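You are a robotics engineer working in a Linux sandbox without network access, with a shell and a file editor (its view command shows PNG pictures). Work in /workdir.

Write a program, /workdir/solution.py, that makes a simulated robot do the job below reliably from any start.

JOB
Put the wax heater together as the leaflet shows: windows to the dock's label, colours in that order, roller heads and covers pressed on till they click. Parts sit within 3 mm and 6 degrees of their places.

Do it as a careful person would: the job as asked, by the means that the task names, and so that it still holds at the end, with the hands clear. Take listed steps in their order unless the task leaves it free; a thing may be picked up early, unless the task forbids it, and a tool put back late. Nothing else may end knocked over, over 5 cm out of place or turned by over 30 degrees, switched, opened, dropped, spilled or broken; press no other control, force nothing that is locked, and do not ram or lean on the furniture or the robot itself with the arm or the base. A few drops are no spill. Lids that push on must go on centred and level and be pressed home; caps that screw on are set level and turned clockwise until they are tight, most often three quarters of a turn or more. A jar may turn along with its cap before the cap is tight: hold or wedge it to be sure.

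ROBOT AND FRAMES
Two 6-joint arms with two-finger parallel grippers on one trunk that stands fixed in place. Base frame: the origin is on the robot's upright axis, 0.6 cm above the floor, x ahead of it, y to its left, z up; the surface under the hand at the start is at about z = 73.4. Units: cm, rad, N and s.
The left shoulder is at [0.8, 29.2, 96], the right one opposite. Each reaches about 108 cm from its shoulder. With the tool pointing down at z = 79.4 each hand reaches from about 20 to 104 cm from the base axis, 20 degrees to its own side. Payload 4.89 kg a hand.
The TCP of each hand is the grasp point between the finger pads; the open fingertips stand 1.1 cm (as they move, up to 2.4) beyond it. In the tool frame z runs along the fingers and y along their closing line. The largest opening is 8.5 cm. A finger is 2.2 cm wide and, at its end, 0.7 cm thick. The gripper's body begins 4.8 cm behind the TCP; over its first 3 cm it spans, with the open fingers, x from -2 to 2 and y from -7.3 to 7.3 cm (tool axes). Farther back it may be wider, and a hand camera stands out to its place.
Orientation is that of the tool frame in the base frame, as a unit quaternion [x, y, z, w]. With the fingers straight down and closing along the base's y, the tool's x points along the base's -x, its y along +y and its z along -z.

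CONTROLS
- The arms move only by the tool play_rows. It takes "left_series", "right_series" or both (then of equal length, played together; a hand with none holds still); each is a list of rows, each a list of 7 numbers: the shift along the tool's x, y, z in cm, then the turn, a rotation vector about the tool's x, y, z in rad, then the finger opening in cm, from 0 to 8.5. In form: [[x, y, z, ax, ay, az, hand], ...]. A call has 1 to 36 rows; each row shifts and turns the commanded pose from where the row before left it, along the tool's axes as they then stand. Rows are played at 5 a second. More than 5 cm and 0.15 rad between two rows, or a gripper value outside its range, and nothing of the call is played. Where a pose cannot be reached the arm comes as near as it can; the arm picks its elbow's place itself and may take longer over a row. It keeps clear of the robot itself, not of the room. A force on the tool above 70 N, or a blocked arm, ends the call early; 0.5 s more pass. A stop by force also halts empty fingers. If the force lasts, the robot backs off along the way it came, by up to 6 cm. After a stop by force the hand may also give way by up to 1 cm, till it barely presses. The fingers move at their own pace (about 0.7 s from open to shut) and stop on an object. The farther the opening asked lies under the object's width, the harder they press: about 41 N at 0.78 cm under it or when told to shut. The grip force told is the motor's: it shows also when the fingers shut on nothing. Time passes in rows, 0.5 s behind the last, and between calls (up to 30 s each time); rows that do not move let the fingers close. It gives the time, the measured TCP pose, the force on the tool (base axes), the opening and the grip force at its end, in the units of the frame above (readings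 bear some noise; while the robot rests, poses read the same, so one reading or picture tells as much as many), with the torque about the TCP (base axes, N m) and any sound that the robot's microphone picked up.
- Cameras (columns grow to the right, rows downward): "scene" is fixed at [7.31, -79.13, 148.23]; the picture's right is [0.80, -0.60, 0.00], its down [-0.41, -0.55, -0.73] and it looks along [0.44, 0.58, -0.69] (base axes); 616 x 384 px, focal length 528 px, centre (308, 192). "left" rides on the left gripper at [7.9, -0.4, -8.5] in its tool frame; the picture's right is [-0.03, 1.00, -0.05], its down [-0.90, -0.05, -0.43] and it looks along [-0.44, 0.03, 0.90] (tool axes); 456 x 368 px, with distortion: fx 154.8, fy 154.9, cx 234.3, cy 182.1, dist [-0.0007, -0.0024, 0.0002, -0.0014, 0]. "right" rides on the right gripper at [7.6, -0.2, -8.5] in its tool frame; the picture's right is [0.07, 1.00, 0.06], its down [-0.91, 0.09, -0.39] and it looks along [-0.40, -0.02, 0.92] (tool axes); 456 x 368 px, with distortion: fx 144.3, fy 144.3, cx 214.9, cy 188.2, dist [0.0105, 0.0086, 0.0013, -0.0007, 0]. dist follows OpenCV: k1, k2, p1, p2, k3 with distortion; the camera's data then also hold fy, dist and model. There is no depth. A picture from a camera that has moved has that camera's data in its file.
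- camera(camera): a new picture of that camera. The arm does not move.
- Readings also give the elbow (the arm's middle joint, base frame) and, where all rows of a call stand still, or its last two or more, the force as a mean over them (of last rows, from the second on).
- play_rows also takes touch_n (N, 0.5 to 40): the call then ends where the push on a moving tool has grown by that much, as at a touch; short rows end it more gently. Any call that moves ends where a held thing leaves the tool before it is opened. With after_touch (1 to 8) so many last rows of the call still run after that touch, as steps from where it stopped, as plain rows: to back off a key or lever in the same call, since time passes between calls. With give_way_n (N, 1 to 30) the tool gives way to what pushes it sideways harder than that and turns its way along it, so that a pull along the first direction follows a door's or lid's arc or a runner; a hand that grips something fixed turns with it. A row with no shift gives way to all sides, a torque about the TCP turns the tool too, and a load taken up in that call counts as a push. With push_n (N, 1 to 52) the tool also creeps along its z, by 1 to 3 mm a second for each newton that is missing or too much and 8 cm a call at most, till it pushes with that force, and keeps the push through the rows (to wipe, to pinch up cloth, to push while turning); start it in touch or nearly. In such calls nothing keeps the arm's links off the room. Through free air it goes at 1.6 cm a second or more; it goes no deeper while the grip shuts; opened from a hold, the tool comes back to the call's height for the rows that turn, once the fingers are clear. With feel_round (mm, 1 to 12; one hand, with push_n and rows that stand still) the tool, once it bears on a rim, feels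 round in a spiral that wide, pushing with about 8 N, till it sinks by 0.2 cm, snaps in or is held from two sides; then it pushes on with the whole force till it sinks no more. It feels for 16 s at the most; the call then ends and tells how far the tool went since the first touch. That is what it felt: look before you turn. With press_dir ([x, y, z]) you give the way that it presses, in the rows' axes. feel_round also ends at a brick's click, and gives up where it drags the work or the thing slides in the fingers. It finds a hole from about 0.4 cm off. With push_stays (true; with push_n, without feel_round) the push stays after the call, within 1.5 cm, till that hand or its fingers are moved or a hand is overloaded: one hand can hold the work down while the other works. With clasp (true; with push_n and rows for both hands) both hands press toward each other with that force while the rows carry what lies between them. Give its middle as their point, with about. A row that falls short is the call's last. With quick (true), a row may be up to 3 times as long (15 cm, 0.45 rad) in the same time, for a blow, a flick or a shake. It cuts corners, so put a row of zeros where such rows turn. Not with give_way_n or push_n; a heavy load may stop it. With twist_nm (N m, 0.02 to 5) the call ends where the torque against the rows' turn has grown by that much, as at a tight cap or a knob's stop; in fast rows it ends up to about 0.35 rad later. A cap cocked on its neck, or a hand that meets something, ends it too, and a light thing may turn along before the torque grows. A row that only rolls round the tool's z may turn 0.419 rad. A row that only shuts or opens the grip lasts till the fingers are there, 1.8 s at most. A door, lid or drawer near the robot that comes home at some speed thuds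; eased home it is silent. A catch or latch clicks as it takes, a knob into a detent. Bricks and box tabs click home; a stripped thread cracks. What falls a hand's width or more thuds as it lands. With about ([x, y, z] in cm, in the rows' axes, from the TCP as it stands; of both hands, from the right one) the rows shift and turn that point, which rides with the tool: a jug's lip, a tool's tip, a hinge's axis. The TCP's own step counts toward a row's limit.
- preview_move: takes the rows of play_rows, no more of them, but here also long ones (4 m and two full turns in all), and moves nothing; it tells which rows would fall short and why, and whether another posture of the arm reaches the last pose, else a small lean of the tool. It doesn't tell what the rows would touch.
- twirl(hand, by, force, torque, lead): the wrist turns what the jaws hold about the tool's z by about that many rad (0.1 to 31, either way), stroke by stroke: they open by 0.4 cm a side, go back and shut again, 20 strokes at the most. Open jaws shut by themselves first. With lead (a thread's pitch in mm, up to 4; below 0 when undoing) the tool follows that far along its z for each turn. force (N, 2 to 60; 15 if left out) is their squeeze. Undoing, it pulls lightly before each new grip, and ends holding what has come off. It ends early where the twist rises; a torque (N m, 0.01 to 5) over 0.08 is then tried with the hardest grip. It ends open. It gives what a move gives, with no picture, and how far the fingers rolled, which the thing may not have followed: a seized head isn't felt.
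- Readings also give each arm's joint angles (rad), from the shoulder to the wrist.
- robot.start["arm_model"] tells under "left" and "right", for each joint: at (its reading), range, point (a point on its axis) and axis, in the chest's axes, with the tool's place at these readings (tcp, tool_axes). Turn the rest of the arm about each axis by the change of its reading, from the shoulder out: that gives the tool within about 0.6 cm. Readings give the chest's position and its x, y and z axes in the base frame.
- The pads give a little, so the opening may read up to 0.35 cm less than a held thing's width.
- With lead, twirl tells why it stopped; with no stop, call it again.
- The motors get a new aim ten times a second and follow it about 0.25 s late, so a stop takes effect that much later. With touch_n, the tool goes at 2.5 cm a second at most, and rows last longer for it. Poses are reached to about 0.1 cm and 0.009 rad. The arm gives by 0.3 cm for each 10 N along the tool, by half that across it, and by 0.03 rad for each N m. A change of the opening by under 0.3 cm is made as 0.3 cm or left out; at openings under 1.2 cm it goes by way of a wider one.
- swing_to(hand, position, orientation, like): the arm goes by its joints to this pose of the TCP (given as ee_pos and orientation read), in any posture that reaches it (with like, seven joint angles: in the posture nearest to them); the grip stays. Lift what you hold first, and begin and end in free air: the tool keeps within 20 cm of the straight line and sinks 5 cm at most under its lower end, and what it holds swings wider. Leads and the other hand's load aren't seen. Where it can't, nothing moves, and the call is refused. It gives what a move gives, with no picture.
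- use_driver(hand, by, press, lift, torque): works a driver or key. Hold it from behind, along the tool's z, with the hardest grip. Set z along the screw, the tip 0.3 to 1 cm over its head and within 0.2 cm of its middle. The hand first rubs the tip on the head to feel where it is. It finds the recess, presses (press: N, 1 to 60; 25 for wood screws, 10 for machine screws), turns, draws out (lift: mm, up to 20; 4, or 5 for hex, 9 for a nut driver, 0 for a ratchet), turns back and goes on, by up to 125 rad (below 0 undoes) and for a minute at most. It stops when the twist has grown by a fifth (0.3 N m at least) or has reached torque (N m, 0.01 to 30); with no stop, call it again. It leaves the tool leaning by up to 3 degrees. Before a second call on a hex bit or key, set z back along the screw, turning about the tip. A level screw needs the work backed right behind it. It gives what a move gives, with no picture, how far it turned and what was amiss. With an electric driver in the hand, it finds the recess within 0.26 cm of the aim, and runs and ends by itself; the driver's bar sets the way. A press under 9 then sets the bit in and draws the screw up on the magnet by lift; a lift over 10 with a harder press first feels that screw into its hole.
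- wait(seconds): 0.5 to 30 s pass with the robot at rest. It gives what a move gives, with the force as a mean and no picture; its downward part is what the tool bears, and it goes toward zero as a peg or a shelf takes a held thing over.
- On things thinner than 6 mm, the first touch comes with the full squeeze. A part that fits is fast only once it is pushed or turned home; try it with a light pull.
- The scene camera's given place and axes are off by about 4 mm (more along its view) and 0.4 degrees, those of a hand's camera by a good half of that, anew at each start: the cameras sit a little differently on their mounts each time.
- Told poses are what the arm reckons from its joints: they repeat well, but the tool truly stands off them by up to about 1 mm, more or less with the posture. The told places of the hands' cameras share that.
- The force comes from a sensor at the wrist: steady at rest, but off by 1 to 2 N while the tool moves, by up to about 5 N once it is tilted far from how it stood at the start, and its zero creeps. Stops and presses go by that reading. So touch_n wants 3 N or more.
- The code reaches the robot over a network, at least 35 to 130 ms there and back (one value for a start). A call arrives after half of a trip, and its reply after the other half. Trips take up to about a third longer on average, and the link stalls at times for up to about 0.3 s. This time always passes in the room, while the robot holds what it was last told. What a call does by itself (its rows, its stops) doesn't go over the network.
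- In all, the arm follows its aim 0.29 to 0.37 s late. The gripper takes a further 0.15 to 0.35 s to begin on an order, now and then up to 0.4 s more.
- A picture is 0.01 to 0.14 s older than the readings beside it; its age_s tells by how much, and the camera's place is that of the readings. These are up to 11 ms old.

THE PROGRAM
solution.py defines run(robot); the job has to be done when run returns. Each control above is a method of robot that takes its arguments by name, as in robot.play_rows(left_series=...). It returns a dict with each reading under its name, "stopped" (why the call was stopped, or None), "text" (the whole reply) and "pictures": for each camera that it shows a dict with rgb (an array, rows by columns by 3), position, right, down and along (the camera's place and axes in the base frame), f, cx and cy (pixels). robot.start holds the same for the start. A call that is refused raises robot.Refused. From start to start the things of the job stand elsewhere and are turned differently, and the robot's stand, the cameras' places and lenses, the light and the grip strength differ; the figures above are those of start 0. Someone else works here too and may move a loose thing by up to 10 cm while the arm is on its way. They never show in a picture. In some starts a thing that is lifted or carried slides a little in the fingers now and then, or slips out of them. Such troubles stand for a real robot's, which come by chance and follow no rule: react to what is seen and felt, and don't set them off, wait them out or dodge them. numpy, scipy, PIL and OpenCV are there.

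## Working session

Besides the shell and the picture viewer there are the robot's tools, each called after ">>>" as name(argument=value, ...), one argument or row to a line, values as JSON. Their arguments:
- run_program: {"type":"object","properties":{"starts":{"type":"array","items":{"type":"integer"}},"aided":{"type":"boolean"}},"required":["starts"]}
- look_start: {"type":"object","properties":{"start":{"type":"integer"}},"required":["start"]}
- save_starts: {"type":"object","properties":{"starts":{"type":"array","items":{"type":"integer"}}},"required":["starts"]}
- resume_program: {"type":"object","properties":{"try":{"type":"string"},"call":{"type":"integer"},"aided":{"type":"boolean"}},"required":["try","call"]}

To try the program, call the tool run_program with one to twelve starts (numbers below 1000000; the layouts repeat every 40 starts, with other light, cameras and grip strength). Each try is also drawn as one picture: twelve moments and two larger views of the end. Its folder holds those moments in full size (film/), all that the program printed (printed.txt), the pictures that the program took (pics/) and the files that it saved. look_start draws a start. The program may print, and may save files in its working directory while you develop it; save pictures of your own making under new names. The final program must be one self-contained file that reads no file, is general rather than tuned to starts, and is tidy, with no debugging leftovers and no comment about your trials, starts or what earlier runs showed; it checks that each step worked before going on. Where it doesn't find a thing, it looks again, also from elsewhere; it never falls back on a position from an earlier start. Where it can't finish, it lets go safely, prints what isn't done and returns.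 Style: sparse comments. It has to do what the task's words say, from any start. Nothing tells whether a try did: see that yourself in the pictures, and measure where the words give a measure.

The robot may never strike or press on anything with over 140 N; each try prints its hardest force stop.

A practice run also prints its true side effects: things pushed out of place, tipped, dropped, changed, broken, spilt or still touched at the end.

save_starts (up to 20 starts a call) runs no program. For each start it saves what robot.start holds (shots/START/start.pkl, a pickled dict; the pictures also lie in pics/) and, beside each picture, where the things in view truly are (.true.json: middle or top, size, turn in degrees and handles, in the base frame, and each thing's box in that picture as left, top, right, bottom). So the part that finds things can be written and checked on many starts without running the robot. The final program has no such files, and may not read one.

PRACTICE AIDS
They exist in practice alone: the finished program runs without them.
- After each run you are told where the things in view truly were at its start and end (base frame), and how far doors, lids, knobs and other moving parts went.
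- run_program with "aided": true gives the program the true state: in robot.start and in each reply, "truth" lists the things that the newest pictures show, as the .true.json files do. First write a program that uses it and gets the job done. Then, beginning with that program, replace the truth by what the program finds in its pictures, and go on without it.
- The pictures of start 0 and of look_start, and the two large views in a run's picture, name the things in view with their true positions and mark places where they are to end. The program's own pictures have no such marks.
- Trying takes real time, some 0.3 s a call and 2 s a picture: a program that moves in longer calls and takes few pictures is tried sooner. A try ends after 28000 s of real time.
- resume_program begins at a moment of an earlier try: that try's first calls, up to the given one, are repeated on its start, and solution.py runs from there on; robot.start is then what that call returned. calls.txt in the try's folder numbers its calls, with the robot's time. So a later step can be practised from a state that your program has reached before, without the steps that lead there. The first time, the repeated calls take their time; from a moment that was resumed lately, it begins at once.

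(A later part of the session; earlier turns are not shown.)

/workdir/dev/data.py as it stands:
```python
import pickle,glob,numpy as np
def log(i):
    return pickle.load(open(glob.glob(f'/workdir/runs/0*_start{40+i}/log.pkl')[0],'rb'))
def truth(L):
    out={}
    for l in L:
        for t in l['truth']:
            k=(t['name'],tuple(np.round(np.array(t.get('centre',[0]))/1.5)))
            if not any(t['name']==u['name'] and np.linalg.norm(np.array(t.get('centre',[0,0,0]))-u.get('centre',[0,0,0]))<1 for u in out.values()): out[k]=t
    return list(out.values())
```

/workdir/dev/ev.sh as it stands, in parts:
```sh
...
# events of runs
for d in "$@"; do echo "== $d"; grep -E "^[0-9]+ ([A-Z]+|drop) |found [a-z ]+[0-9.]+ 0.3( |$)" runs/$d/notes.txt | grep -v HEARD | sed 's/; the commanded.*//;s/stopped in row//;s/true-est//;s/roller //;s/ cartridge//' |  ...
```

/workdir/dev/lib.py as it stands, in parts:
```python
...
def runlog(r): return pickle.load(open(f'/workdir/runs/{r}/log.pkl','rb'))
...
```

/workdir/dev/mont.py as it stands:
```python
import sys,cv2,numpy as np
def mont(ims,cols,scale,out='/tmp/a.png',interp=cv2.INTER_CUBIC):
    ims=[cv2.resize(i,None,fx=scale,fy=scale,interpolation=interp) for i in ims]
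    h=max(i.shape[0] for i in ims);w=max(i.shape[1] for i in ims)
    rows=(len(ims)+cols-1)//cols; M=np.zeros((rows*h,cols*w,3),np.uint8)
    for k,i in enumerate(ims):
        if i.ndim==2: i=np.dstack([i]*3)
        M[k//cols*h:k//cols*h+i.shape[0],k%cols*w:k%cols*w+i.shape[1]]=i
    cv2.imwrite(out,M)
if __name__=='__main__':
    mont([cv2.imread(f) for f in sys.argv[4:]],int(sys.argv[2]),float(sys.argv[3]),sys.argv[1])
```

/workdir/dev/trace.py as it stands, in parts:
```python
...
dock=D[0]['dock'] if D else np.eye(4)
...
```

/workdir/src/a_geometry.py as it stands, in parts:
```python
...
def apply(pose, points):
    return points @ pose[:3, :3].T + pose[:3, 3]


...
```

View /workdir/runs/017_start1/film.png

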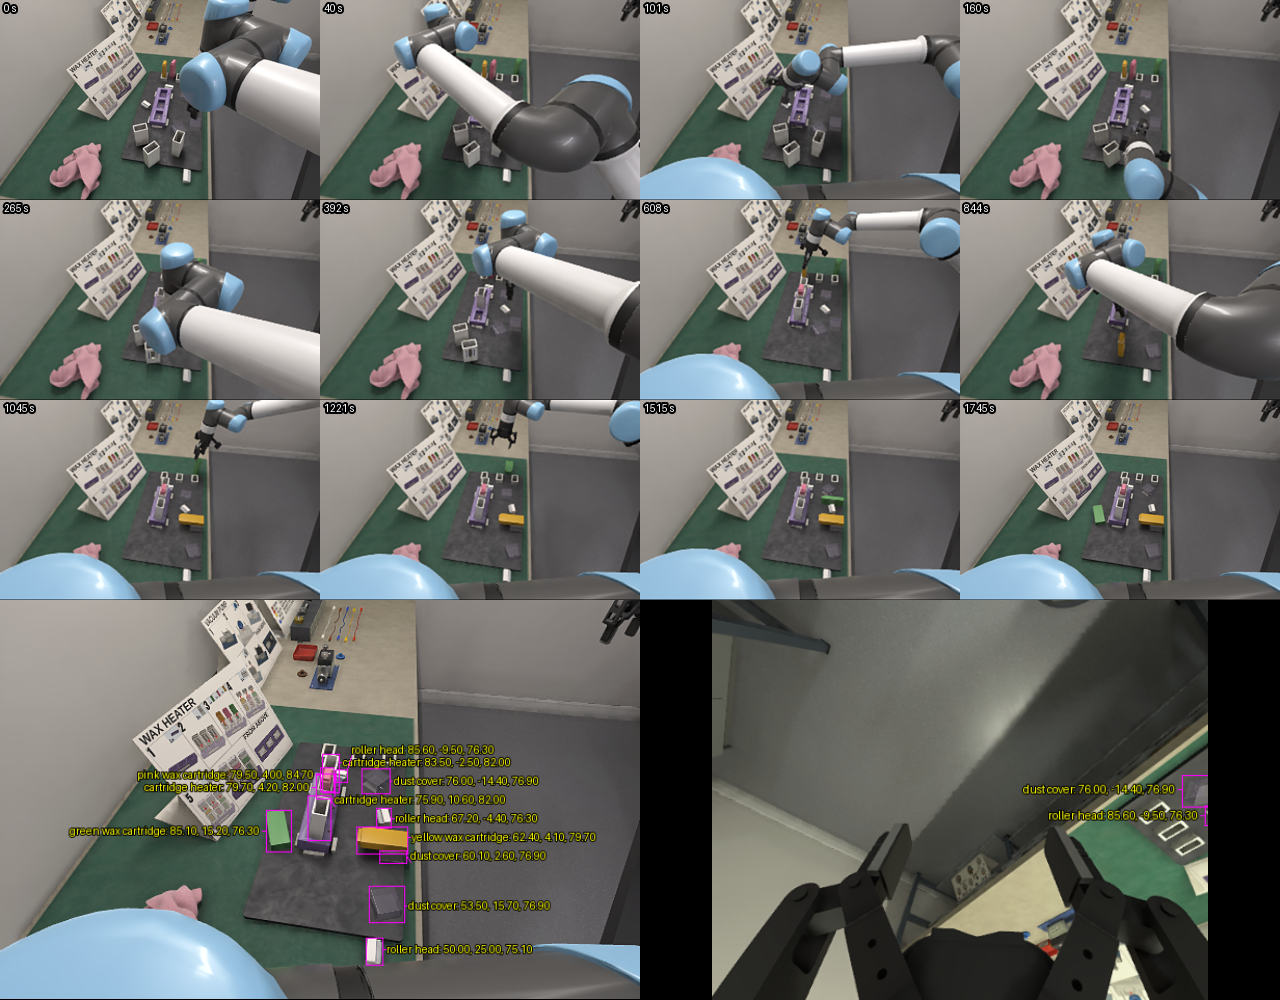

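```bash
cd /workdir && cat src/b_shapes.py src/c_views.py src/d_edges.py
```

```text
# ---------------------------------------------------------------- what things look like

def purple(view):
    logs = np.log(view.rgb)
    chroma = logs - logs[..., 1:2]
    grey = (np.ptp(logs, axis=2) < 0.3) & (view.clear > 0)
    red, _, blue = np.moveaxis(chroma - np.median(chroma[grey], 0), 2, 0)
    return (blue > 0.25) & (blue > red) & (red > 0.05)


def dock_glow(view):
    return view.rgb @ np.float32([0, -0.7, 1])


def channels(view):
    """Red, green and blue, scaled so that the board reads 1."""
    return np.moveaxis(view.rgb / view.camera.board, 2, 0)


def white(view):
    return np.maximum(channels(view).min(0), 0.7)


def yellow(view):
    r, g, b = channels(view)
    return np.minimum(r, g) - b


def pink(view):
    r, g, b = channels(view)
    return np.maximum(r - g + (np.minimum(b, 2 * r - 1.5 * b) - g) / 2, 0)


def green(view):
    r, g, b = channels(view)
    mat = view.camera.mat / view.camera.board
    return np.maximum(g * mat[2] / mat[1] - b - 2 * np.maximum(r - g, 0), 0)


def sheen(view):
    """Clear plastic is lighter and bluer than both the board and the mat."""
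    r, g, b = channels(view)
    mr, mg, mb = view.camera.mat / view.camera.board
    return np.minimum(3 * b - 2 * g + (g - r) * (1 - 3 * mb + 2 * mg) / max(mg - mr, 0.1), 2.2)


def bluish(view):
    r, g, b = (cv2.GaussianBlur(channel, (0, 0), 1.0) for channel in channels(view))
    mr, mg, mb = view.camera.mat / view.camera.board
    tint = b - g + (g - r) * (mg - mb) / max(mg - mr, 0.1)
    return np.minimum(0.7 + 10 * tint, 1.5 * (view.map(sheen) - 0.9))


def tones(view):
    return np.log(view.rgb + 8)


class Shape:
    """Boxes, each with the radii of its edges and a tone, cut into short pieces of edge.

    `feature` turns a view into an image in which the thing is bright. Upright
    faces show `side` of a top face's tone; a hole is a flat box with a low tone.
    With `tones` as the feature every edge counts, whichever side of it is brighter.
    """

    def __init__(self, feature, contrast, side, solids):
        self.feature, self.contrast, self.side, self.solids = feature, contrast, side, solids
        self.middles = np.array([place(solid) for solid, _, _ in solids])
        self.halves = np.array([np.diag(solid)[:3] + (0.01 if tone < 0.5 else 0) for solid, _, tone in solids])
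        self.tones = np.array([tone for _, _, tone in solids])
        pieces = {}
        for (solid, radii, _), k, one, two in itertools.product(solids, range(3), (-1, 1), (-1, 1)):
            run, a, b = (solid[:3, (k + i) % 3] for i in range(3))
            length = 2 * norm(run) - 0.3
            count = int(np.ceil(length / 1.7))
            for i in range(count):
                point = place(solid) + one * a + two * b + unit(run) * length * ((i + 0.5) / count - 0.5)
                pieces[tuple(point)] = (point, unit(run) * length / count, unit(one * a) + unit(two * b), radii[k])
        self.corner, self.along, self.outward, self.radius = map(np.array, zip(*pieces.values()))

    def shade(self, eye, up, points):
        """How bright the shape is along the rays to these points, all in its own frame."""
        ray = (points - eye + 1e-9)[:, None]
        enter = (self.middles - eye - np.sign(ray) * self.halves) / ray
        leave = (self.middles - eye + np.sign(ray) * self.halves) / ray
        depth = np.where(enter.max(2) < leave.min(2), enter.max(2), np.inf)
        each, solid = np.arange(len(points)), depth.argmin(1)
        face = enter[each, solid].argmax(1)
        if self.feature is tones:
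            return np.isfinite(depth.min(1)) * (1 + 3 * solid + face * (self.tones[solid] == 1))
        light = np.maximum(-np.sign(ray[each, 0, face]) * up[face], 0)
        return np.isfinite(depth.min(1)) * self.tones[solid] * (self.side + (1 - self.side) * light)

    def edges(self, eye, up):
        """The pieces that show from the eye: point, run, way to the bright side, weight."""
        sight = unit(eye - self.corner)
        across = unit(cross(self.along, sight))
        rise = self.shade(eye, up, self.corner + 0.12 * across) - self.shade(eye, up, self.corner - 0.12 * across)
        outline = (sight * self.outward).min(1, keepdims=True) < 0
        bulge = np.where(outline, across * np.sign(dot(across, self.outward))[:, None], unit(self.outward))
        points = self.corner + self.radius[:, None] * (bulge - self.outward)
        use = (abs(rise) > 0.1) & ((sight * self.outward).max(1) > 0)
        return points[use], self.along[use], (across * np.sign(rise)[:, None])[use], np.minimum(abs(rise[use]) / 0.6, 1)


TABLE = -1.2
SLOTS = (-7.6, 0.0, 7.6)
SHARP = (0, 0, 0)
DOCK = Shape(dock_glow, 12, 0.4, [(box((23.6, 7.6, 3.6), (0, 0, 1.8)), (0.1, 0.1, 0.6), 1)]
             + [(box((5.8, 3.6, 0), (x, 0, 3.6)), SHARP, 0.4) for x in SLOTS])


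class Kind:
    """A kind of part.

    `glow` is a feature with the values between which it starts to look like one.
    A fit that shows the share `sure` of its edges is beyond doubt.
    Seated, its middle is `home` above the board; its foot enters the seat at `mouth`.
    It has to be pushed, by `pushes` in turn, over the last `tight` cm.
    """

    def __init__(self, name, size, shape, glow, step, home, mouth, tight, pushes, body=None):
        self.name, self.size, self.box, self.shape, self.glow = name, np.array(size), box(size), shape, glow
        self.step, self.home, self.mouth, self.depth = step, home, mouth, mouth - home + size[2] / 2
        self.tight, self.pushes, self.clicks = tight, pushes, step > 1
        self.body = self.box if body is None else body
        self.flips = (np.eye(4), spin(X, 180), spin(Y, 180), spin(Z, 180))[:(4, 2, 2, 1)[step]]
        self.sure = (0.55, 0.4, 0.45, 0.4)[step]
        self.outline = Shape(tones, 0.15, 0, shape.solids)


def cartridge(colour, contrast):
    body, neck = box((4.7, 2.3, 10.4), (0, 0, -0.4)), box((4, 1.55, 0.8), (0, 0, 5.2))
    shape = Shape(colour, contrast, 0.45, [(body, (0, 0, 0.25), 1), (neck, SHARP, 1)])
    return Kind(colour.__name__ + ' cartridge', (4.7, 2.3, 11.2), shape, (colour, contrast / 2, 3 * contrast),
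                step=1, home=9.25, mouth=11.85, tight=8.2, pushes=(42, 52), body=body)


HEATER = Kind('heater', (5.6, 3.4, 10.6),
              Shape(white, 0.25, 0.35, [(box((5.6, 3.4, 10.6)), (0, 0, 0.3), 1),
                                        (box((4.9, 2.7, 0), (0, 0, 5.3)), SHARP, 0),
                                        (box((1.5, 0, 5.5), (0, -1.7, 1.4)), SHARP, -0.5),
                                        (box((0.45, 0, 5.3), (-1.5, -1.7, 1.35)), SHARP, -0.5),
                                        (box((0.45, 0, 5.3), (1.5, -1.7, 1.35)), SHARP, -0.5)]),
              (white, 1.2, 2.6), step=0, home=6.55, mouth=3.6, tight=0.5, pushes=(25,))
HEAD = Kind('roller head', (4.7, 2.3, 2.9),
            Shape(white, 0.3, 0.15, [(box((4.7, 2.3, 1.8), (0, 0, -0.55)), (0, 0, 0.1), 1),
                                     (box((4.5, 1.5, 1.8), (0, 0, 0.55)), (0.7, 0, 0), 0.6),
                                     (box((4.1, 1.7, 0), (0, 0, -1.45)), SHARP, -1)]),
            (white, 1.4, 2.6), step=2, home=15.45, mouth=14.85, tight=0.9, pushes=(32, 44, 52))
COVER = Kind('cover', (5.6, 3.4, 5.6), Shape(sheen, 0.25, 0.15, [(box((5.6, 3.4, 5.6)), (0.1, 0.1, 0.1), 1)]),
             (bluish, 0, 1), step=3, home=14.65, mouth=16.9, tight=0.3, pushes=(30, 42, 52))
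CARTRIDGES = [cartridge(yellow, 0.2), cartridge(pink, 0.15), cartridge(green, 0.1)]

BOARD = span((-30, 30), (-21, 12), (-3, 0))
TABLE_TOP = span((-53, 120), (-24.8, 60), (-20, TABLE))
DOCK_BODY = box((23.6, 7.6, 3.6), (0, 0, 1.8))
STOPS = ([box((4.6, 9.6, 0.9), (x, 0, 0.45)) for x in (-9.1, 9.1)] + [box((25.6, 4.6, 0.9), (0, 0, 0.45))])
HOLDERS = [box(size, (24.5 + x, y + row, 1.1)) for row in (2, -7, -16) for size, x, y in (
    ((6.3, 0.6, 2.2), 0, -1.65), ((6.3, 0.6, 2.2), 0, 1.65), ((0.6, 3.9, 2.2), -2.85, 0), ((0.6, 3.9, 2.2), 2.85, 0))]
FIXTURES = np.array([TABLE_TOP, BOARD, DOCK_BODY, *STOPS, *HOLDERS])
SCREENS = np.array([DOCK_BODY] + [box((6.3, 3.9, 2.2), (24.5, row, 1.1)) for row in (2, -7, -16)])


# ---------------------------------------------------------------- pictures

def sample(image, pixels):
    """The image at an array of pixel positions."""
    flat = pixels.reshape(-1, 2).astype(np.float32)
    padded = np.resize(flat, (len(flat) // 512 + 1, 512, 2))
    values = cv2.remap(image, padded, None, cv2.INTER_LINEAR, borderMode=cv2.BORDER_REPLICATE)
    return values.reshape(-1, *image.shape[2:])[:len(flat)].reshape(pixels.shape[:-1] + image.shape[2:])


def grid(xs, ys, z, step):
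    x, y = np.meshgrid(np.arange(*xs, step), np.arange(*ys, step))
    return np.dstack([x, y, np.full_like(x, z)]).astype(np.float32)


class Camera:
    """A hand camera: its lens, the error of its mount and how it renders board and mat."""
    FIELD = 2.4

    def __init__(self, picture):
        self.focal = np.array([picture['f'], picture.get('fy', picture['f'])])
        self.centre = np.array([picture['cx'], picture['cy']]) - 0.5
        self.dist = np.array(picture.get('dist', np.zeros(5)), float)
        self.mount = np.zeros(6)
        self.board = self.mat = None

    def project(self, points):
        depth = np.maximum(points[..., 2], 0.1)
        x, y = np.clip(points[..., 0] / depth, -4, 4), np.clip(points[..., 1] / depth, -4, 4)
        k1, k2, p1, p2, k3 = self.dist
        r = np.minimum(x * x + y * y, self.FIELD)
        radial = 1 + r * (k1 + r * (k2 + r * k3))
        bent = [x * radial + 2 * p1 * x * y + p2 * (r + 2 * x * x),
                y * radial + 2 * p2 * x * y + p1 * (r + 2 * y * y)]
        return np.stack(bent, -1) * self.focal + self.centre

    def clear_of(self, boxes, shape):
        """Mask of the pixels that look past boxes given in the camera's frame."""
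        pixels = grid((1.5, shape[1]), (1.5, shape[0]), 0, 4)[..., :2]
        flat = ((pixels - self.centre) / self.focal).reshape(-1, 1, 2)
        rays = cv2.undistortPoints(flat, np.eye(3), self.dist).reshape(pixels.shape)
        far = 30 * np.dstack([rays, np.ones(rays.shape[:2])])
        clear = ~hidden(np.zeros(3), far, boxes) & (dot(rays, rays) < self.FIELD)
        mask = cv2.resize(clear.astype(np.float32), shape[::-1])
        return np.pad(mask[3:-3, 3:-3] > 0.5, 3).astype(np.uint8)


class View:
    def __init__(self, camera, picture, tool, opening):
        self.camera, self.tool, self.raw = camera, tool, np.asarray(picture['rgb'], np.uint8)
        axes = np.column_stack([picture[key] for key in ('right', 'down', 'along')])
        self.told = pose_of(axes, picture['position'])
        gripper = inv(self.pose) @ tool @ grown(gripper_boxes(opening), 0.2)
        self.clear = camera.clear_of(gripper, self.raw.shape[:2])
        self.maps = {}

    @property
    def pose(self):
        return self.told @ nudged(np.eye(4), self.camera.mount)

    @property
    def eye(self):
        return apply(self.told, self.camera.mount[:3])

    @property
    def rgb(self):
        return cv2.GaussianBlur(self.raw.astype(np.float32), (0, 0), 0.6) + 1

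    def project(self, points):
        return self.camera.project(apply(inv(self.pose), points))

    def sees(self, points, boxes=()):
        return (sample(self.clear, self.project(points)) > 0) & ~hidden(self.eye, points, boxes)

    def map(self, feature):
        if feature not in self.maps:
            self.maps[feature] = feature(self).astype(np.float32)
        return self.maps[feature]

    def values(self, image, points, boxes=()):
        """The image where these points appear; NaN where they are out of sight."""
        pixels = self.project(points)
        values = sample(image, pixels)
        values[(sample(self.clear, pixels) == 0) | hidden(self.eye, points, boxes)] = np.nan
        return values


# ---------------------------------------------------------------- fitting shapes to edges

def edge_matches(shape, pose, view, boxes, reach):
    """Look for the shape's edges within `reach` cm of where the pose puts them.

    Gives, for each piece of edge in sight: its point, the pixels it moves across
    itself for each cm, how far off it was found, how clearly, and its weight.
    """
    point, along, across, weight = shape.edges(apply(inv(pose), view.eye), pose[2, :3])
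    seen = view.sees(apply(pose, point), boxes)
    point, along, across = apply(pose, point[seen]), along[seen] @ pose[:3, :3].T, across[seen] @ pose[:3, :3].T
    line = view.project(point[:, None] + np.linspace(-0.4, 0.4, 7)[:, None] * along[:, None])
    slope = (view.project(point[:, None] + 0.01 * np.eye(3)) - line[:, 3:4]) / 0.01
    run = line[:, -1] - line[:, 0]
    normal = unit(run[:, ::-1] * (1, -1))
    normal *= np.sign(dot(dot(slope, normal[:, None]), across))[:, None]
    slope = dot(slope, normal[:, None])
    width = np.clip(reach * norm(slope, axis=1), 1.0, 12)
    most = np.ceil(width.max(initial=1)) + 2
    steps = np.arange(-most, most + 0.1, 0.5)
    strip = line[:, None] + steps[:, None, None] * normal[:, None, None]
    profile = sample(view.map(shape.feature), strip).mean(2)
    rise = (profile[:, 4:] - profile[:, :-4]) / shape.contrast
    rise = np.maximum(rise, 0) if rise.ndim == 2 else norm(rise, axis=2)
    left, peak, right = rise[:, :-2], rise[:, 1:-1], rise[:, 2:]
    offset = steps[3:-3] + np.clip(0.25 * (right - left) / (2 * peak - left - right + 1e-6), -0.5, 0.5)
    strength = np.tanh(peak) * (peak >= left) * (peak > right)
    best = np.arange(len(point)), (strength * np.exp(-(offset / width[:, None]) ** 2)).argmax(1)
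    return point, slope, offset[best], strength[best], weight[seen] * np.minimum(norm(run, axis=1) / 6, 1)


def solve(rows, offsets, weights, spread, prior, scale):
    """Robust least squares with a Gaussian prior of this spread around `prior`."""
    step = np.zeros(len(spread))
    stiff = 0.25 / np.square(spread)
    for _ in range(4):
        weight = weights / (1 + ((offsets - rows @ step) / scale) ** 2) ** 2
        step = np.linalg.solve((rows.T * weight) @ rows + np.diag(stiff),
                               rows.T @ (weight * offsets) + stiff * prior)
    return step


def twist_rows(points, slopes, centre):
    return np.hstack([slopes, cross(points - centre, slopes)])


def calibrate(dock, views):
    """Fit the dock's pose and the mounts of the cameras together; gives the pose."""
    cameras = list(dict.fromkeys(view.camera for view in views))
    spread = [2, 2, 2, 1e-5, 1e-5, 0.1] + [0.07, 0.07, 0.15, 0.002, 0.002, 0.002] * len(cameras)
    for reach in (1.0, 1.0, 0.6, 0.4, 0.25, 0.2, 0.15):
        found = []
        for view in views:
            points, slopes, offsets, strength, weight = edge_matches(DOCK, dock, view, (), reach)
            rows = np.zeros((len(points), len(spread)))
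            rows[:, :6] = twist_rows(points, slopes, place(dock))
            at = 6 + 6 * cameras.index(view.camera)
            rows[:, at:at + 6] = -twist_rows(points, slopes, view.eye) @ np.kron(np.eye(2), view.told[:3, :3])
            found.append((rows, offsets, strength * weight))
        prior = np.concatenate([np.zeros(6)] + [-camera.mount for camera in cameras])
        step = solve(*map(np.concatenate, zip(*found)), spread, prior, 6 * reach)
        dock = nudged(dock, step[:6])
        for camera, change in zip(cameras, step[6:].reshape(-1, 6)):
            camera.mount += change
    return dock


def matches(shape, pose, views, boxes, reach):
    found = [edge_matches(shape, pose, view, boxes, reach) for view in views]
    return [np.concatenate(column) for column in zip(*found)]


def refine(shape, pose, views, boxes, freedom, reaches):
    """Move the pose onto the edges; the rows of `freedom` are the twists it may make."""
    moved = np.zeros(len(freedom))
    for reach in reaches:
        points, slopes, offsets, strength, weight = matches(shape, pose, views, boxes, reach)
        rows = twist_rows(points, slopes, place(pose)) @ freedom.T
        scale = np.maximum(reach * norm(slopes, axis=1), 0.8)
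        step = solve(rows, offsets, strength * weight, np.ones(len(freedom)), -moved, scale)
        moved += step
        pose = nudged(pose, step @ freedom)
    return pose


def support(shape, pose, views, boxes):
    """What share of the shape's edges the pictures show, and how many more than by chance."""
    _, slopes, offsets, strength, weight = matches(shape, pose, views, boxes, 0.2)
    slack = 0.5 + 0.08 * norm(slopes, axis=1)
    shown = (strength * weight * np.exp(-(offsets / slack) ** 2)).sum()
    return shown / (weight.sum() + 3), shown - 0.25 * weight.sum()
```

```bash
cd /workdir && cat dev/lib.py dev/trace.py dev/pics.py
```

```text
import glob,sys,time,warnings
sys.path.insert(0,'/workdir/dev')
for f in sorted(glob.glob('/workdir/src/*.py')): exec(compile(open(f).read(),f,'exec'))
from data import *
from mont import mont
np.set_printoptions(precision=2,suppress=True,linewidth=170)
def tool_of(st,h): return pose_of(Rotation.from_quat(st[h+'_orientation']).as_matrix(),st[h+'_ee_pos'])
def views_of(L):
    C={};V=[]
    for l in L:
        h=l['cam']
        if h=='scene':continue
        if h not in C:C[h]=Camera(l['pic'])
        V.append(View(C[h],l['pic'],tool_of(l['state'],h),l['state'][h+'_opening']));V[-1].tag=l['tag']
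    return V
TR=pickle.load(open('/workdir/data/truth40.pkl','rb'))
def true_dock(i):
    d=[t for t in TR[i] if t['name']=='heater dock'][0];return shift(*d['centre'])@spin(Z,d['yaw'])@shift(z=-1.8)
def diff(A,B):
    E=inv(A)@B;return np.r_[place(E),np.degrees(turn_vector(E))]
CAL=pickle.load(open('/workdir/data/cal40.pkl','rb'))
def load(i):
    V=views_of(log(i))
    for c,m in zip(dict.fromkeys(v.camera for v in V),CAL[i][1]): c.mount=m.copy()
    learn_colours(CAL[i][0],V);return V,CAL[i][0]
def true_pose(t):
    P=shift(*t['centre'])@spin(Z,t['yaw'])@spin(X,t['tilt'])
    return P
warnings.simplefilter('ignore')
NAMES={HEATER:'cartridge heater',HEAD:'roller head',COVER:'dust cover',**{k:k.name.replace(' ',' wax ') for k in CARTRIDGES}}
def pmap(f,a):
    import multiprocessing as mp
    cv2.setNumThreads(0)
    with mp.get_context('fork').Pool(2) as p: return p.map(f,a,1)
KIND={k.name:k for k in NAMES}
def crop(v,k,pose,size=220,label='',lines=True,gain=1.3,extra=None):
    c=v.project(apply(pose@k.box,CUBE));m=(c.min(0)+c.max(0))/2;r=max(np.ptp(c,axis=0))/2*1.25+4;s=size/2/r
    im=cv2.warpAffine((v.raw[...,::-1]*gain).clip(0,255).astype('u1'),np.array([[s,0,size/2-s*m[0]],[0,s,size/2-s*m[1]]]),(size,size),flags=cv2.INTER_CUBIC)
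    for P,col in((extra,(0,255,0)),(pose,(0,0,255))):
      if lines and P is not None:
        p,a,_,w=k.shape.edges(apply(inv(P),v.eye),P[2,:3])
        for e,f in zip(v.project(apply(P,p-.25*a)),v.project(apply(P,p+.25*a))): cv2.line(im,*[tuple((16*((q-m)*s+size/2)).astype(int).tolist()) for q in(e,f)],col,1,cv2.LINE_AA,4)
    cv2.putText(im,str(label),(2,12),0,.42,(0,255,255));return im
def runlog(r): return pickle.load(open(f'/workdir/runs/{r}/log.pkl','rb'))
def arms_of(L):
    P=[l for l in L if l['tag']=='pic'][:2]
    A=[Arm(l['cam'],apply(inv(tool_of(l['state'],l['cam'])),np.array(l['pic']['position']))) for l in P];A[0].mind(A[1]);A[1].mind(A[0]);return A
def bench_at(L,n):
    S=[l for l in L if l['tag'] in('state','survey') and 'parts' in l and l['n']<=n][-1]
    B=Bench(arms_of(L),S['dock'],None);B.fixed=S['fixed']
    for k,P,s in S['parts']: B.parts.append(Part(KIND[k],P));B.parts[-1].slot=s
    B.todo=[(KIND[k],s) for k,s in S['todo']];return B
def views_at(L,a,b):
    C={}
    for l in [l for l in L if l['tag']=='pic'][:2]: C[l['cam']]=Camera(l['pic'])
    for h,c in [l for l in L if l['tag']=='dock'][0]['cameras'].items(): vars(C[h]).update(c)
    V=[]
    for l in L:
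        if l['tag']=='pic' and a<=l['n']<=b and l['cam']!='scene':
            h=l['cam'];V.append(View(C[h],l['pic'],tool_of(l['state'],h),l['state'][h+'_opening']));V[-1].n=l['n'];V[-1].truth=l['truth'];V[-1].hand=h
    return V
NOTES=[]
def note(*a,**k): NOTES.append((a,k))
import sys,pickle
sys.path.insert(0,'/workdir/dev')
from lib import *
run_,a,b=sys.argv[1],int(sys.argv[2]),int(sys.argv[3])
L=pickle.load(open(f'/workdir/runs/{run_}/log.pkl','rb'))
D=[l for l in L if l['tag']=='dock']
dock=D[0]['dock'] if D else np.eye(4)
for l in L:
    if l['tag']=='rows' and a<=l['n']<=b:
        h='left' if 'left_series' in l['args'] else 'right';s=l['state'];T=inv(dock)@tool_of(s,h)
        o={k:(np.round(v,2) if isinstance(v,list) else v) for k,v in l['args'].items() if 'series' not in k}
        print(l['n'],h[0],len(l['args'][h+'_series']),o,'p',place(T),'z',T[:3,2].round(3).tolist(),'y',T[:3,1].round(3).tolist(),'F',dock[:3,:3].T@s[h+'_ft_force'],'M',dock[:3,:3].T@s[h+'_wrist_torque'],s[h+'_opening'],round(s['clock'],1),(s['stopped'] or '')[:150])
        if len(sys.argv)>4: print('    ',[x for x in s['text'].splitlines() if not x.startswith(('left_','right_','chest','clock'))])
# python3 dev/pics.py run scale cols n1 n2 ... -> /tmp/m.png
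import sys,pickle,cv2
sys.path.insert(0,'/workdir/dev')
from mont import mont
L=pickle.load(open(f'/workdir/runs/{sys.argv[1]}/log.pkl','rb'))
ns=[int(a) for a in sys.argv[4:]];ims=[]
for n in ns:
    l=[l for l in L if l['tag']=='pic' and l['n']<=n][-1];im=l['pic']['rgb'][...,::-1].copy();cv2.putText(im,str(l['n']),(3,14),0,.5,(0,255,255));ims.append(im)
mont(ims,int(sys.argv[3]),float(sys.argv[2]),'/tmp/m.png')
```

```bash
cd /workdir && cat > dev/stack.py <<'E'
# true poses of dock and heaters in the estimated dock frame over time
import sys
sys.path.insert(0,'/workdir/dev')
from lib import *
L=runlog(sys.argv[1]);dock=[l for l in L if l['tag']=='dock'][0]['dock'];yaw=np.degrees(np.arctan2(dock[1,0],dock[0,0]))
last={}
for l in L:
    if l['tag']!='pic':continue
    for t in l['truth']:
        p=apply(inv(dock),np.array(t['centre'])) if 'centre' in t else None
        if t['name'] in('heater dock','cartridge heater') and abs(p[0])<9 and abs(p[1])<1:
            k=(t['name'][-4:],round(p[0]/7.6));v=np.r_[p,(t['yaw']-yaw+180)%360-180,t['tilt']]
            if k not in last or abs((v-last[k])*(1,1,1,.15,.1)).max()>.07: print(l['n'],k,v);last[k]=v
E
python3 dev/stack.py 017_start1; python3 dev/trace.py 017_start1 296 310; python3 dev/trace.py 017_start1 360 368;  python3 dev/trace.py 017_start1 420 428
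```

```text
1 ('dock', 0) [ 0.01  0.04  1.83 -0.12  0.  ]
87 ('ater', 0) [ 0.05 -0.1  10.83 -0.12  0.  ]
96 ('ater', 0) [ 0.01  0.04  6.53 -0.12  0.  ]
220 ('ater', -1) [-7.57 -0.07 10.83 -0.12  1.  ]
229 ('ater', -1) [-7.61  0.07  6.53 -0.12  0.  ]
244 ('ater', 1) [ 7.61 -0.21 11.03 -0.12  0.  ]
253 ('ater', 1) [ 7.71 -0.03  6.53 -0.12  0.  ]
282 ('ater', 1) [ 7.76  0.05  6.53 -0.12  0.  ]
308 ('ater', 1) [ 7.7  -0.26  6.83 -0.12  7.  ]
308 ('ater', 0) [ 0.08 -0.23  6.83 -0.12  7.  ]
308 ('ater', -1) [-7.55 -0.43  6.93 -0.12  9.  ]
308 ('dock', 0) [ 0.07  0.35  2.23 -0.12  7.  ]
321 ('ater', -1) [-7.45 -0.26  6.83 -0.12  7.  ]
373 ('ater', -1) [-7.5  -0.34  6.83 -0.12  7.  ]
443 ('ater', -1) [-7.45 -0.26  6.83 -0.12  7.  ]
519 ('ater', 1) [ 7.7  -0.26  6.83 -1.12  7.  ]
531 ('ater', 1) [ 7.7  -0.26  6.83 -0.12  7.  ]
572 ('ater', 0) [ 0.03 -0.32  6.83 -0.12  7.  ]
672 ('ater', 1) [ 7.7  -0.26  6.83  0.88  7.  ]
672 ('ater', 0) [-0.   -0.18  6.83 -0.12  7.  ]
684 ('ater', 1) [ 7.7  -0.26  6.83 -0.12  7.  ]
296 r 21 {} p [-7.51 -0.73 25.14] z [-0.007, 0.24, -0.971] y [-1.0, -0.001, 0.007] F [-0.62  0.13 -1.4 ] M [-0.   -0.1  -0.01] 4.67 615.6 
298 r 1 {'touch_n': 5} p [-7.6  -0.74 25.12] z [0.001, 0.242, -0.97] y [-1.0, -0.0, -0.001] F [-0.4   0.11 -1.6 ] M [ 0.02 -0.06 -0.02] 4.67 616.8 
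299 r 18 {'touch_n': 4} p [-7.58 -0.68 22.84] z [0.003, 0.234, -0.972] y [-1.0, -0.001, -0.003] F [-0.75  0.9   0.5 ] M [-0.11 -0.1  -0.02] 4.67 621.1 stopped in row 18 (right hand): the force on the tool changed by as much as was asked; the commanded pose now lies on the row's line, as far along as 
300 r 5 {'push_n': 20, 'press_dir': array([0.23, 0.  , 0.97])} p [-7.58 -0.73 22.83] z [0.002, 0.238, -0.971] y [-1.0, -0.001, -0.003] F [-0.27 -0.07 18.2 ] M [-0.31 -0.05 -0.01] 4.67 622.8 
301 r 5 {'push_n': 42, 'press_dir': array([0.24, 0.  , 0.97])} p [-7.59 -0.5  21.79] z [0.003, 0.254, -0.967] y [-1.0, -0.0, -0.003] F [-0.99  6.47 26.7 ] M [-0.11  0.1  -0.05] 4.67 624.6 
302 r 5 {'push_n': 42, 'press_dir': array([0.25, 0.  , 0.97])} p [-7.56 -0.54 19.86] z [0.001, 0.24, -0.971] y [-1.0, -0.0, -0.001] F [-1.33  4.47 23.  ] M [-0.28 -0.03 -0.01] 4.67 626.3 
303 r 5 {'push_n': 42, 'press_dir': array([0.24, 0.  , 0.97])} p [-7.54 -0.71 15.93] z [0.004, 0.235, -0.972] y [-1.0, -0.001, -0.004] F [-1.12  0.65 -1.9 ] M [-0.04 -0.17 -0.05] 4.67 628.1 
304 r 5 {'push_n': 42, 'press_dir': array([0.24, 0.  , 0.97])} p [-7.58 -0.68 14.48] z [0.005, 0.233, -0.972] y [-1.0, 0.001, -0.005] F [-0.48 -2.03 20.2 ] M [-0.38 -0.13 -0.04] 4.67 629.9 
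305 r 1 {} p [-7.57 -0.68 14.5 ] z [0.003, 0.234, -0.972] y [-1.0, -0.001, -0.003] F [-1.01 -0.34 -0.5 ] M [ 0.08 -0.16 -0.06] 6.12 632.0 
306 r 4 {} p [-7.57 -0.67 17.66] z [0.003, 0.234, -0.972] y [-1.0, -0.001, -0.003] F [-0.94  0.78 -0.7 ] M [-0.08 -0.14 -0.05] 6.12 633.6 
307 r 4 {} p [-7.57 -0.71 19.  ] z [0.003, 0.234, -0.972] y [-1.0, -0.001, -0.003] F [-0.76  0.67 -0.7 ] M [-0.05 -0.12 -0.03] 6.12 635.2 
309 r 25 {} p [ 34.83 -64.08  36.73] z [0.0, -0.0, -1.0] y [-0.601, 0.799, -0.0] F [-0.25 -0.43 -0.9 ] M [ 0.07 -0.05 -0.02] 6.12 641.1 
310 l 17 {} p [-7.56 -0.1  27.46] z [0.002, 0.001, -1.0] y [-0.001, 1.0, 0.001] F [-0.93 -0.61  0.1 ] M [ 0.07 -0.13 -0.02] 8.51 645.3 
360 l 8 {} p [-8.28 -0.03 25.06] z [0.5, 0.003, -0.866] y [-0.001, 1.0, 0.003] F [ 0.47  1.   -1.2 ] M [-0.13  0.1  -0.1 ] 2.28 759.2 
362 l 1 {'touch_n': 5} p [-8.38 -0.04 25.01] z [0.5, 0.003, -0.866] y [-0.001, 1.0, 0.003] F [ 0.14  0.84 -1.1 ] M [-0.11  0.07 -0.09] 2.28 760.4 
363 l 18 {'touch_n': 4} p [-8.41  0.04 23.51] z [0.5, -0.003, -0.866] y [0.005, 1.0, -0.001] F [0.15 0.26 0.8 ] M [-0.01  0.06 -0.02] 2.28 763.9 stopped in row 14 (left hand): the force on the tool changed by as much as was asked; the commanded pose now lies on the row's line, as far along as t
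364 l 5 {'push_n': 20, 'press_dir': array([0.5 , 0.  , 0.87])} p [-8.38  0.02 23.45] z [0.521, 0.004, -0.854] y [0.006, 1.0, 0.009] F [ 0.32 -0.65 17.6 ] M [ 0.   -0.45 -0.05] 2.28 765.6 
365 l 5 {'push_n': 42, 'press_dir': array([ 0.52, -0.01,  0.85])} p [-8.46  0.03 23.16] z [0.522, 0.009, -0.853] y [0.007, 1.0, 0.015] F [-0.45 -2.17 38.6 ] M [-0.12 -0.27 -0.08] 2.28 767.4 
366 l 5 {'push_n': 52, 'press_dir': array([ 0.52, -0.01,  0.85])} p [-8.47  0.03 23.03] z [0.534, 0.013, -0.846] y [0.008, 1.0, 0.02] F [ 0.76 -2.87 49.1 ] M [-0.08 -0.45 -0.05] 2.28 769.1 
367 l 4 {} p [-8.42  0.03 22.72] z [0.519, 0.01, -0.854] y [0.006, 1.0, 0.015] F [ 0.17 -0.1  26.9 ] M [ 0.05 -0.37 -0.05] 2.28 770.7 
368 l 8 {} p [-8.38  0.04 22.44] z [0.517, 0.01, -0.856] y [0.006, 1.0, 0.016] F [ 1.14  0.96 20.5 ] M [ 0.06 -0.24 -0.06] 2.28 773.0 
420 l 1 {'touch_n': 5} p [-7.59  0.02 24.69] z [-0.004, -0.0, -1.0] y [0.002, -1.0, 0.0] F [-0.39 -0.47 -1.4 ] M [ 0.05 -0.06 -0.02] 2.28 868.6 
421 l 18 {'touch_n': 4} p [-7.66 -0.04 23.2 ] z [0.003, 0.002, -1.0] y [0.002, -1.0, -0.002] F [-0.37 -0.83  0.5 ] M [ 0.12  0.01 -0.01] 2.28 872.0 stopped in row 14 (left hand): the force on the tool changed by as much as was asked; the commanded pose now lies on the row's line, as far along as t
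422 l 5 {'push_n': 20, 'press_dir': array([-0.,  0.,  1.])} p [-7.56 -0.04 23.15] z [0.018, 0.006, -1.0] y [0.002, -1.0, -0.005] F [-1.54 -1.65 17.5 ] M [-0.02 -0.4  -0.03] 2.28 873.8 
423 l 5 {'push_n': 42, 'press_dir': array([-0.02,  0.01,  1.  ])} p [-7.53  0.01 22.4 ] z [0.015, 0.011, -1.0] y [0.002, -1.0, -0.011] F [-1.13 -2.35 29.3 ] M [0.09 0.05 0.02] 2.28 875.5 
424 l 5 {'push_n': 42, 'press_dir': array([-0.01,  0.01,  1.  ])} p [-7.54  0.05 21.56] z [0.015, 0.013, -1.0] y [0.002, -1.0, -0.013] F [-0.39 -0.47 30.9 ] M [ 0.2  -0.06 -0.01] 2.28 877.3 
425 l 5 {'push_n': 42, 'press_dir': array([-0.02,  0.01,  1.  ])} p [-7.58  0.1  20.93] z [0.015, 0.018, -1.0] y [0.002, -1.0, -0.018] F [ 1.4  -0.58 35.  ] M [ 0.27  0.01 -0.03] 2.28 879.0 
426 l 5 {'push_n': 42, 'press_dir': array([-0.02,  0.02,  1.  ])} p [-7.56  0.09 20.68] z [0.014, 0.02, -1.0] y [0.002, -1.0, -0.02] F [-0.09 -0.76 40.2 ] M [0.24 0.15 0.02] 2.28 880.8 
427 l 5 {'push_n': 52, 'press_dir': array([-0.01,  0.02,  1.  ])} p [-7.53  0.07 20.54] z [0.021, 0.024, -0.999] y [0.003, -1.0, -0.024] F [-1.95 -1.76 48.5 ] M [0.35 0.04 0.01] 2.28 882.6 
428 l 1 {} p [-7.5   0.15 20.58] z [0.021, 0.024, -0.999] y [0.003, -1.0, -0.024] F [ 0.11 -0.41  0.  ] M [ 0.03  0.04 -0.  ] 3.69 884.8 
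```

```bash
cd /workdir && grep -h -B3 -A3 "  mouth" runs/01[67]*/notes.txt | grep -A4 -E "carried (pink|yellow|green)" | grep -E "carried|mouth|lower" | cut -c1-110 | sed 's/ cartridge//; s/true-est//; s/stopped in row/STOP/' | awk '/carried/{printf "\n%s",$0;next}{ $1=""; sub(/\] \[.*False/,"]"); printf " |%s",$0}'
```

```text
349 carried green 2.28 0.7 0.2 |  [-0.01 -0.08 -0.03] yaw 0.3 tilt 0/0 | mouth [0.05 0.02 7.67] | lower [0.11 0.05 0.56]
419 carried yellow 2.33 0.77 0.5 |  [ 0.02 -0.08  0.03] yaw -0.2 tilt 0/0 | mouth [-0.01 0.05 7.63] | lower [-0.06 0.13 0.83]
139 carried pink 2.28 0.72 0.5 |  [ 0.03 -0.02 -0.05] yaw -0.0 tilt 1/0 | mouth [0.02 0.05 7.65] | lower [0.02 0.06 0.58]
166 carried yellow 4.72 0.83 0.5 |  [-0.02 -0.07  0.03] yaw -0.4 tilt 0/0 | mouth [ 0.01 -0.08 7.66] | lower [-0.02 0.03 0.66]
209 carried green 2.31 0.72 0.8 |  [-0.03  0.12 -0.02] yaw -0.1 tilt 1/0 | mouth [0.05 0.08 7.67] | lower [-0. 0.13 0.59]
165 carried green 2.29 0.69 0.6 |  [ 0.02 -0.02 -0.29] yaw -0.2 tilt 0/0 | mouth [0.04 0.05 8.04] STOP 17
243 carried yellow 4.67 0.75 0.4 |  [-0.08  0.03 -0.03] yaw -0.3 tilt 0/0 | mouth [ 0. -0.05 7.72] | lower [-0.03 0.06 0.69]
287 carried pink 2.32 0.72 0.1 |  [-0.1  -0.03  0.07] yaw -0.2 tilt 1/0 | mouth [0.06 0.01 7.73] | lower [0.05 0.1 0.48]
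225 carried green 2.26 0.81 0.3 |  [0.06 0.01 0.02] yaw -0.2 tilt 0/0 | mouth [ 0.01 -0.02 7.65] STOP 18 | lower [0.01 0.05 0.6 ]
249 carried yellow 2.26 0.77 0.4 |  [-0.02  0.07 -0.32] yaw -0.3 tilt 0/0 | mouth [-0.03 -0.01 8.02] STOP 17
301 carried pink 2.3 0.8 0.4 |  [ 0.03 -0.05  0.06] yaw -0.5 tilt 1/0 | mouth [ 0.05 -0.01 7.65] | lower [-0.03 0. 0.82]
181 carried yellow 2.28 0.76 0.6 |  [ 0.   -0.04  0.18] yaw -0.3 tilt 0/0 | mouth [0.05 0.05 7.61] | lower [0.03 0.11 0.77]
205 carried pink 2.28 0.77 0.4 |  [0.05 0.   0.13] yaw -0.1 tilt 0/0 | mouth [-0. -0.02 7.65] | lower [-0.04 0.05 0.68]
229 carried green 2.28 0.79 0.9 |  [ 0.07 -0.09  0.13] yaw -0.2 tilt 0/0 | mouth [ 0. -0.01 7.6 ] | lower [-0.02 0.1 0.96]
180 carried pink 2.28 0.75 0.5 |  [ 0.1  -0.06 -0.17] yaw -0.1 tilt 0/0 | mouth [0.03 0.02 7.88] STOP 18 | lower [0.03 0.03 0.52]
206 carried yellow 2.32 0.77 0.2 |  [0.05 0.02 0.04] yaw 0.4 tilt 0/0 | mouth [-0.02 0.02 7.65] | lower [-0.07 0.09 1.09]
231 carried green 2.28 0.77 0.6 |  [-0.01 -0.04  0.08] yaw -0.1 tilt 0/0 | mouth [0.03 0.03 7.67] | lower [-0.06 0.1 0.84]
272 carried pink 4.67 0.72 0.6 |  [ 0.07 -0.06  0.03] yaw -0.1 tilt 0/0 | mouth [ 0.01 -0.07 7.72] | lower [ 0.02 -0.01 1.01]
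297 carried yellow 4.67 0.74 0.9 |  [-0.44 -0.23  0.18] yaw -0.2 tilt 1/0 | mouth [-0. 0.02 8. ] STOP 18
361 carried yellow 2.28 0.76 0.6 |  [ 0.    0.05 -0.05] yaw -0.2 tilt 1/0 | mouth [-0.01 0.04 8.68] STOP 14
419 carried yellow 2.28 0.73 0.4 |  [-0.01  0.01  0.07] yaw 0.3 tilt 1/0 | mouth [-0.05 -0.04 8.66] STOP 14
507 carried green 4.71 0.71 0.4 |  [-0.04 -0.09  0.08] yaw -1.1 tilt 1/0 | mouth [0.01 0. 8.6 ] STOP 14
657 carried green 4.77 0.82 0.2 |  [-0.13 -0.05  0.13] yaw 1.7 tilt 1/0 | mouth [-0.04 -0.04 8.6 ] STOP 14
194 carried green 2.3 0.7 0.5 |  [-0.03  0.05  0.01] yaw -0.6 tilt 0/0 | mouth [ 0.03 -0.02 7.69] STOP 18 | lower [-0.02 0.08 0.82]
218 carried yellow 2.3 0.74 0.4 |  [-0.05  0.03  0.05] yaw -0.6 tilt 0/0 | mouth [ 0. -0.02 7.67] | lower [-0.03 0.01 0.7 ]
243 carried pink 2.27 0.83 0.2 |  [-0.1  -0.04 -0.01] yaw -0.5 tilt 1/1 | mouth [-0.01 0.03 7.68] | lower [0.02 0.1 0.24]
357 carried yellow 4.68 0.75 0.3 |  [-0.05 -0.02  0.03] yaw -0.1 tilt 1/0 | mouth [0.02 0.01 7.67] | lower [0.01 0.06 1.15]
381 carried pink 2.28 0.76 0.2 |  [0.07 0.04 0.02] yaw 0.1 tilt 0/0 | mouth [0. 0.03 7.8 ] STOP 17 | lower [-0.05 0.07 0.44]
481 carried green 2.28 0.72 1.7 |  [-0.06  0.03  0.07] yaw 0.1 tilt 1/0 | mouth [-0.05 0.04 7.56] | lower [0.06 0.07 0.86]
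167 carried green 2.31 0.73 0.2 |  [0.   0.05 0.08] yaw -0.8 tilt 1/0 | mouth [0.01 0.02 7.6 ] | lower [0.12 0. 0.76]
193 carried yellow 2.28 0.75 0.1 |  [ 0.02 -0.05 -0.1 ] yaw 0.3 tilt 1/0 | mouth [-0.03 0. 7.66] STOP 19 | lower [-0. 0.05 0.55]
279 carried pink 2.31 0.75 0.4 |  [ 0.04 -0.02 -0.07] yaw 0.0 tilt 0/0 | mouth [-0. 0. 7.66] | lower [-0.04 0.06 0.61]
341 carried pink 2.31 0.79 0.7 |  [-0.    0.    0.03] yaw 0.0 tilt 1/0 | mouth [0.03 0.06 7.68] STOP 18 | lower [0.08 0.07 0.36]
367 carried yellow 2.29 0.85 0.7 |  [0.08 0.05 0.02] yaw -0.3 tilt 0/0 | mouth [-0. -0.03 7.68] STOP 19 | lower [-0.05 0.04 0.34]
489 carried green 4.73 0.78 0.3 |  [ 0.05 -0.01  0.14] yaw -0.2 tilt 0/0 | mouth [-0.05 0.05 7.64] | lower [-0.04 -0.08 0.51]
340 carried green 2.27 0.78 0.6 |  [-0.    0.04  0.08] yaw 0.2 tilt 0/0 | mouth [-0.03 0. 7.68] | lower [-0.02 0.08 0.88]
364 carried yellow 2.27 0.82 1.5 |  [-0.08  0.17 -0.33] yaw 0.2 tilt 1/0 | mouth [-0.05 -0.01 7.75] | lower [0.06 0.1 0.92]
407 carried pink 2.31 0.8 0.4 |  [-0.08  0.1   0.  ] yaw -0.7 tilt 0/0 | mouth [-0.03 0. 7.71] | lower [-0.06 0.09 0.97]
269 carried pink 2.29 0.76 0.9 |  [-0.04 -0.05  0.02] yaw 0.4 tilt 0/0 | mouth [-0.11 -0.02 7.67] | lower [-0.15 0.08 0.62]
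376 carried yellow 2.29 0.76 0.2 |  [-0.04 -0.03 -0.04] yaw -0.6 tilt 0/0 | mouth [0.03 0.04 7.65] | lower [-0.1 0.12 0.93]
```

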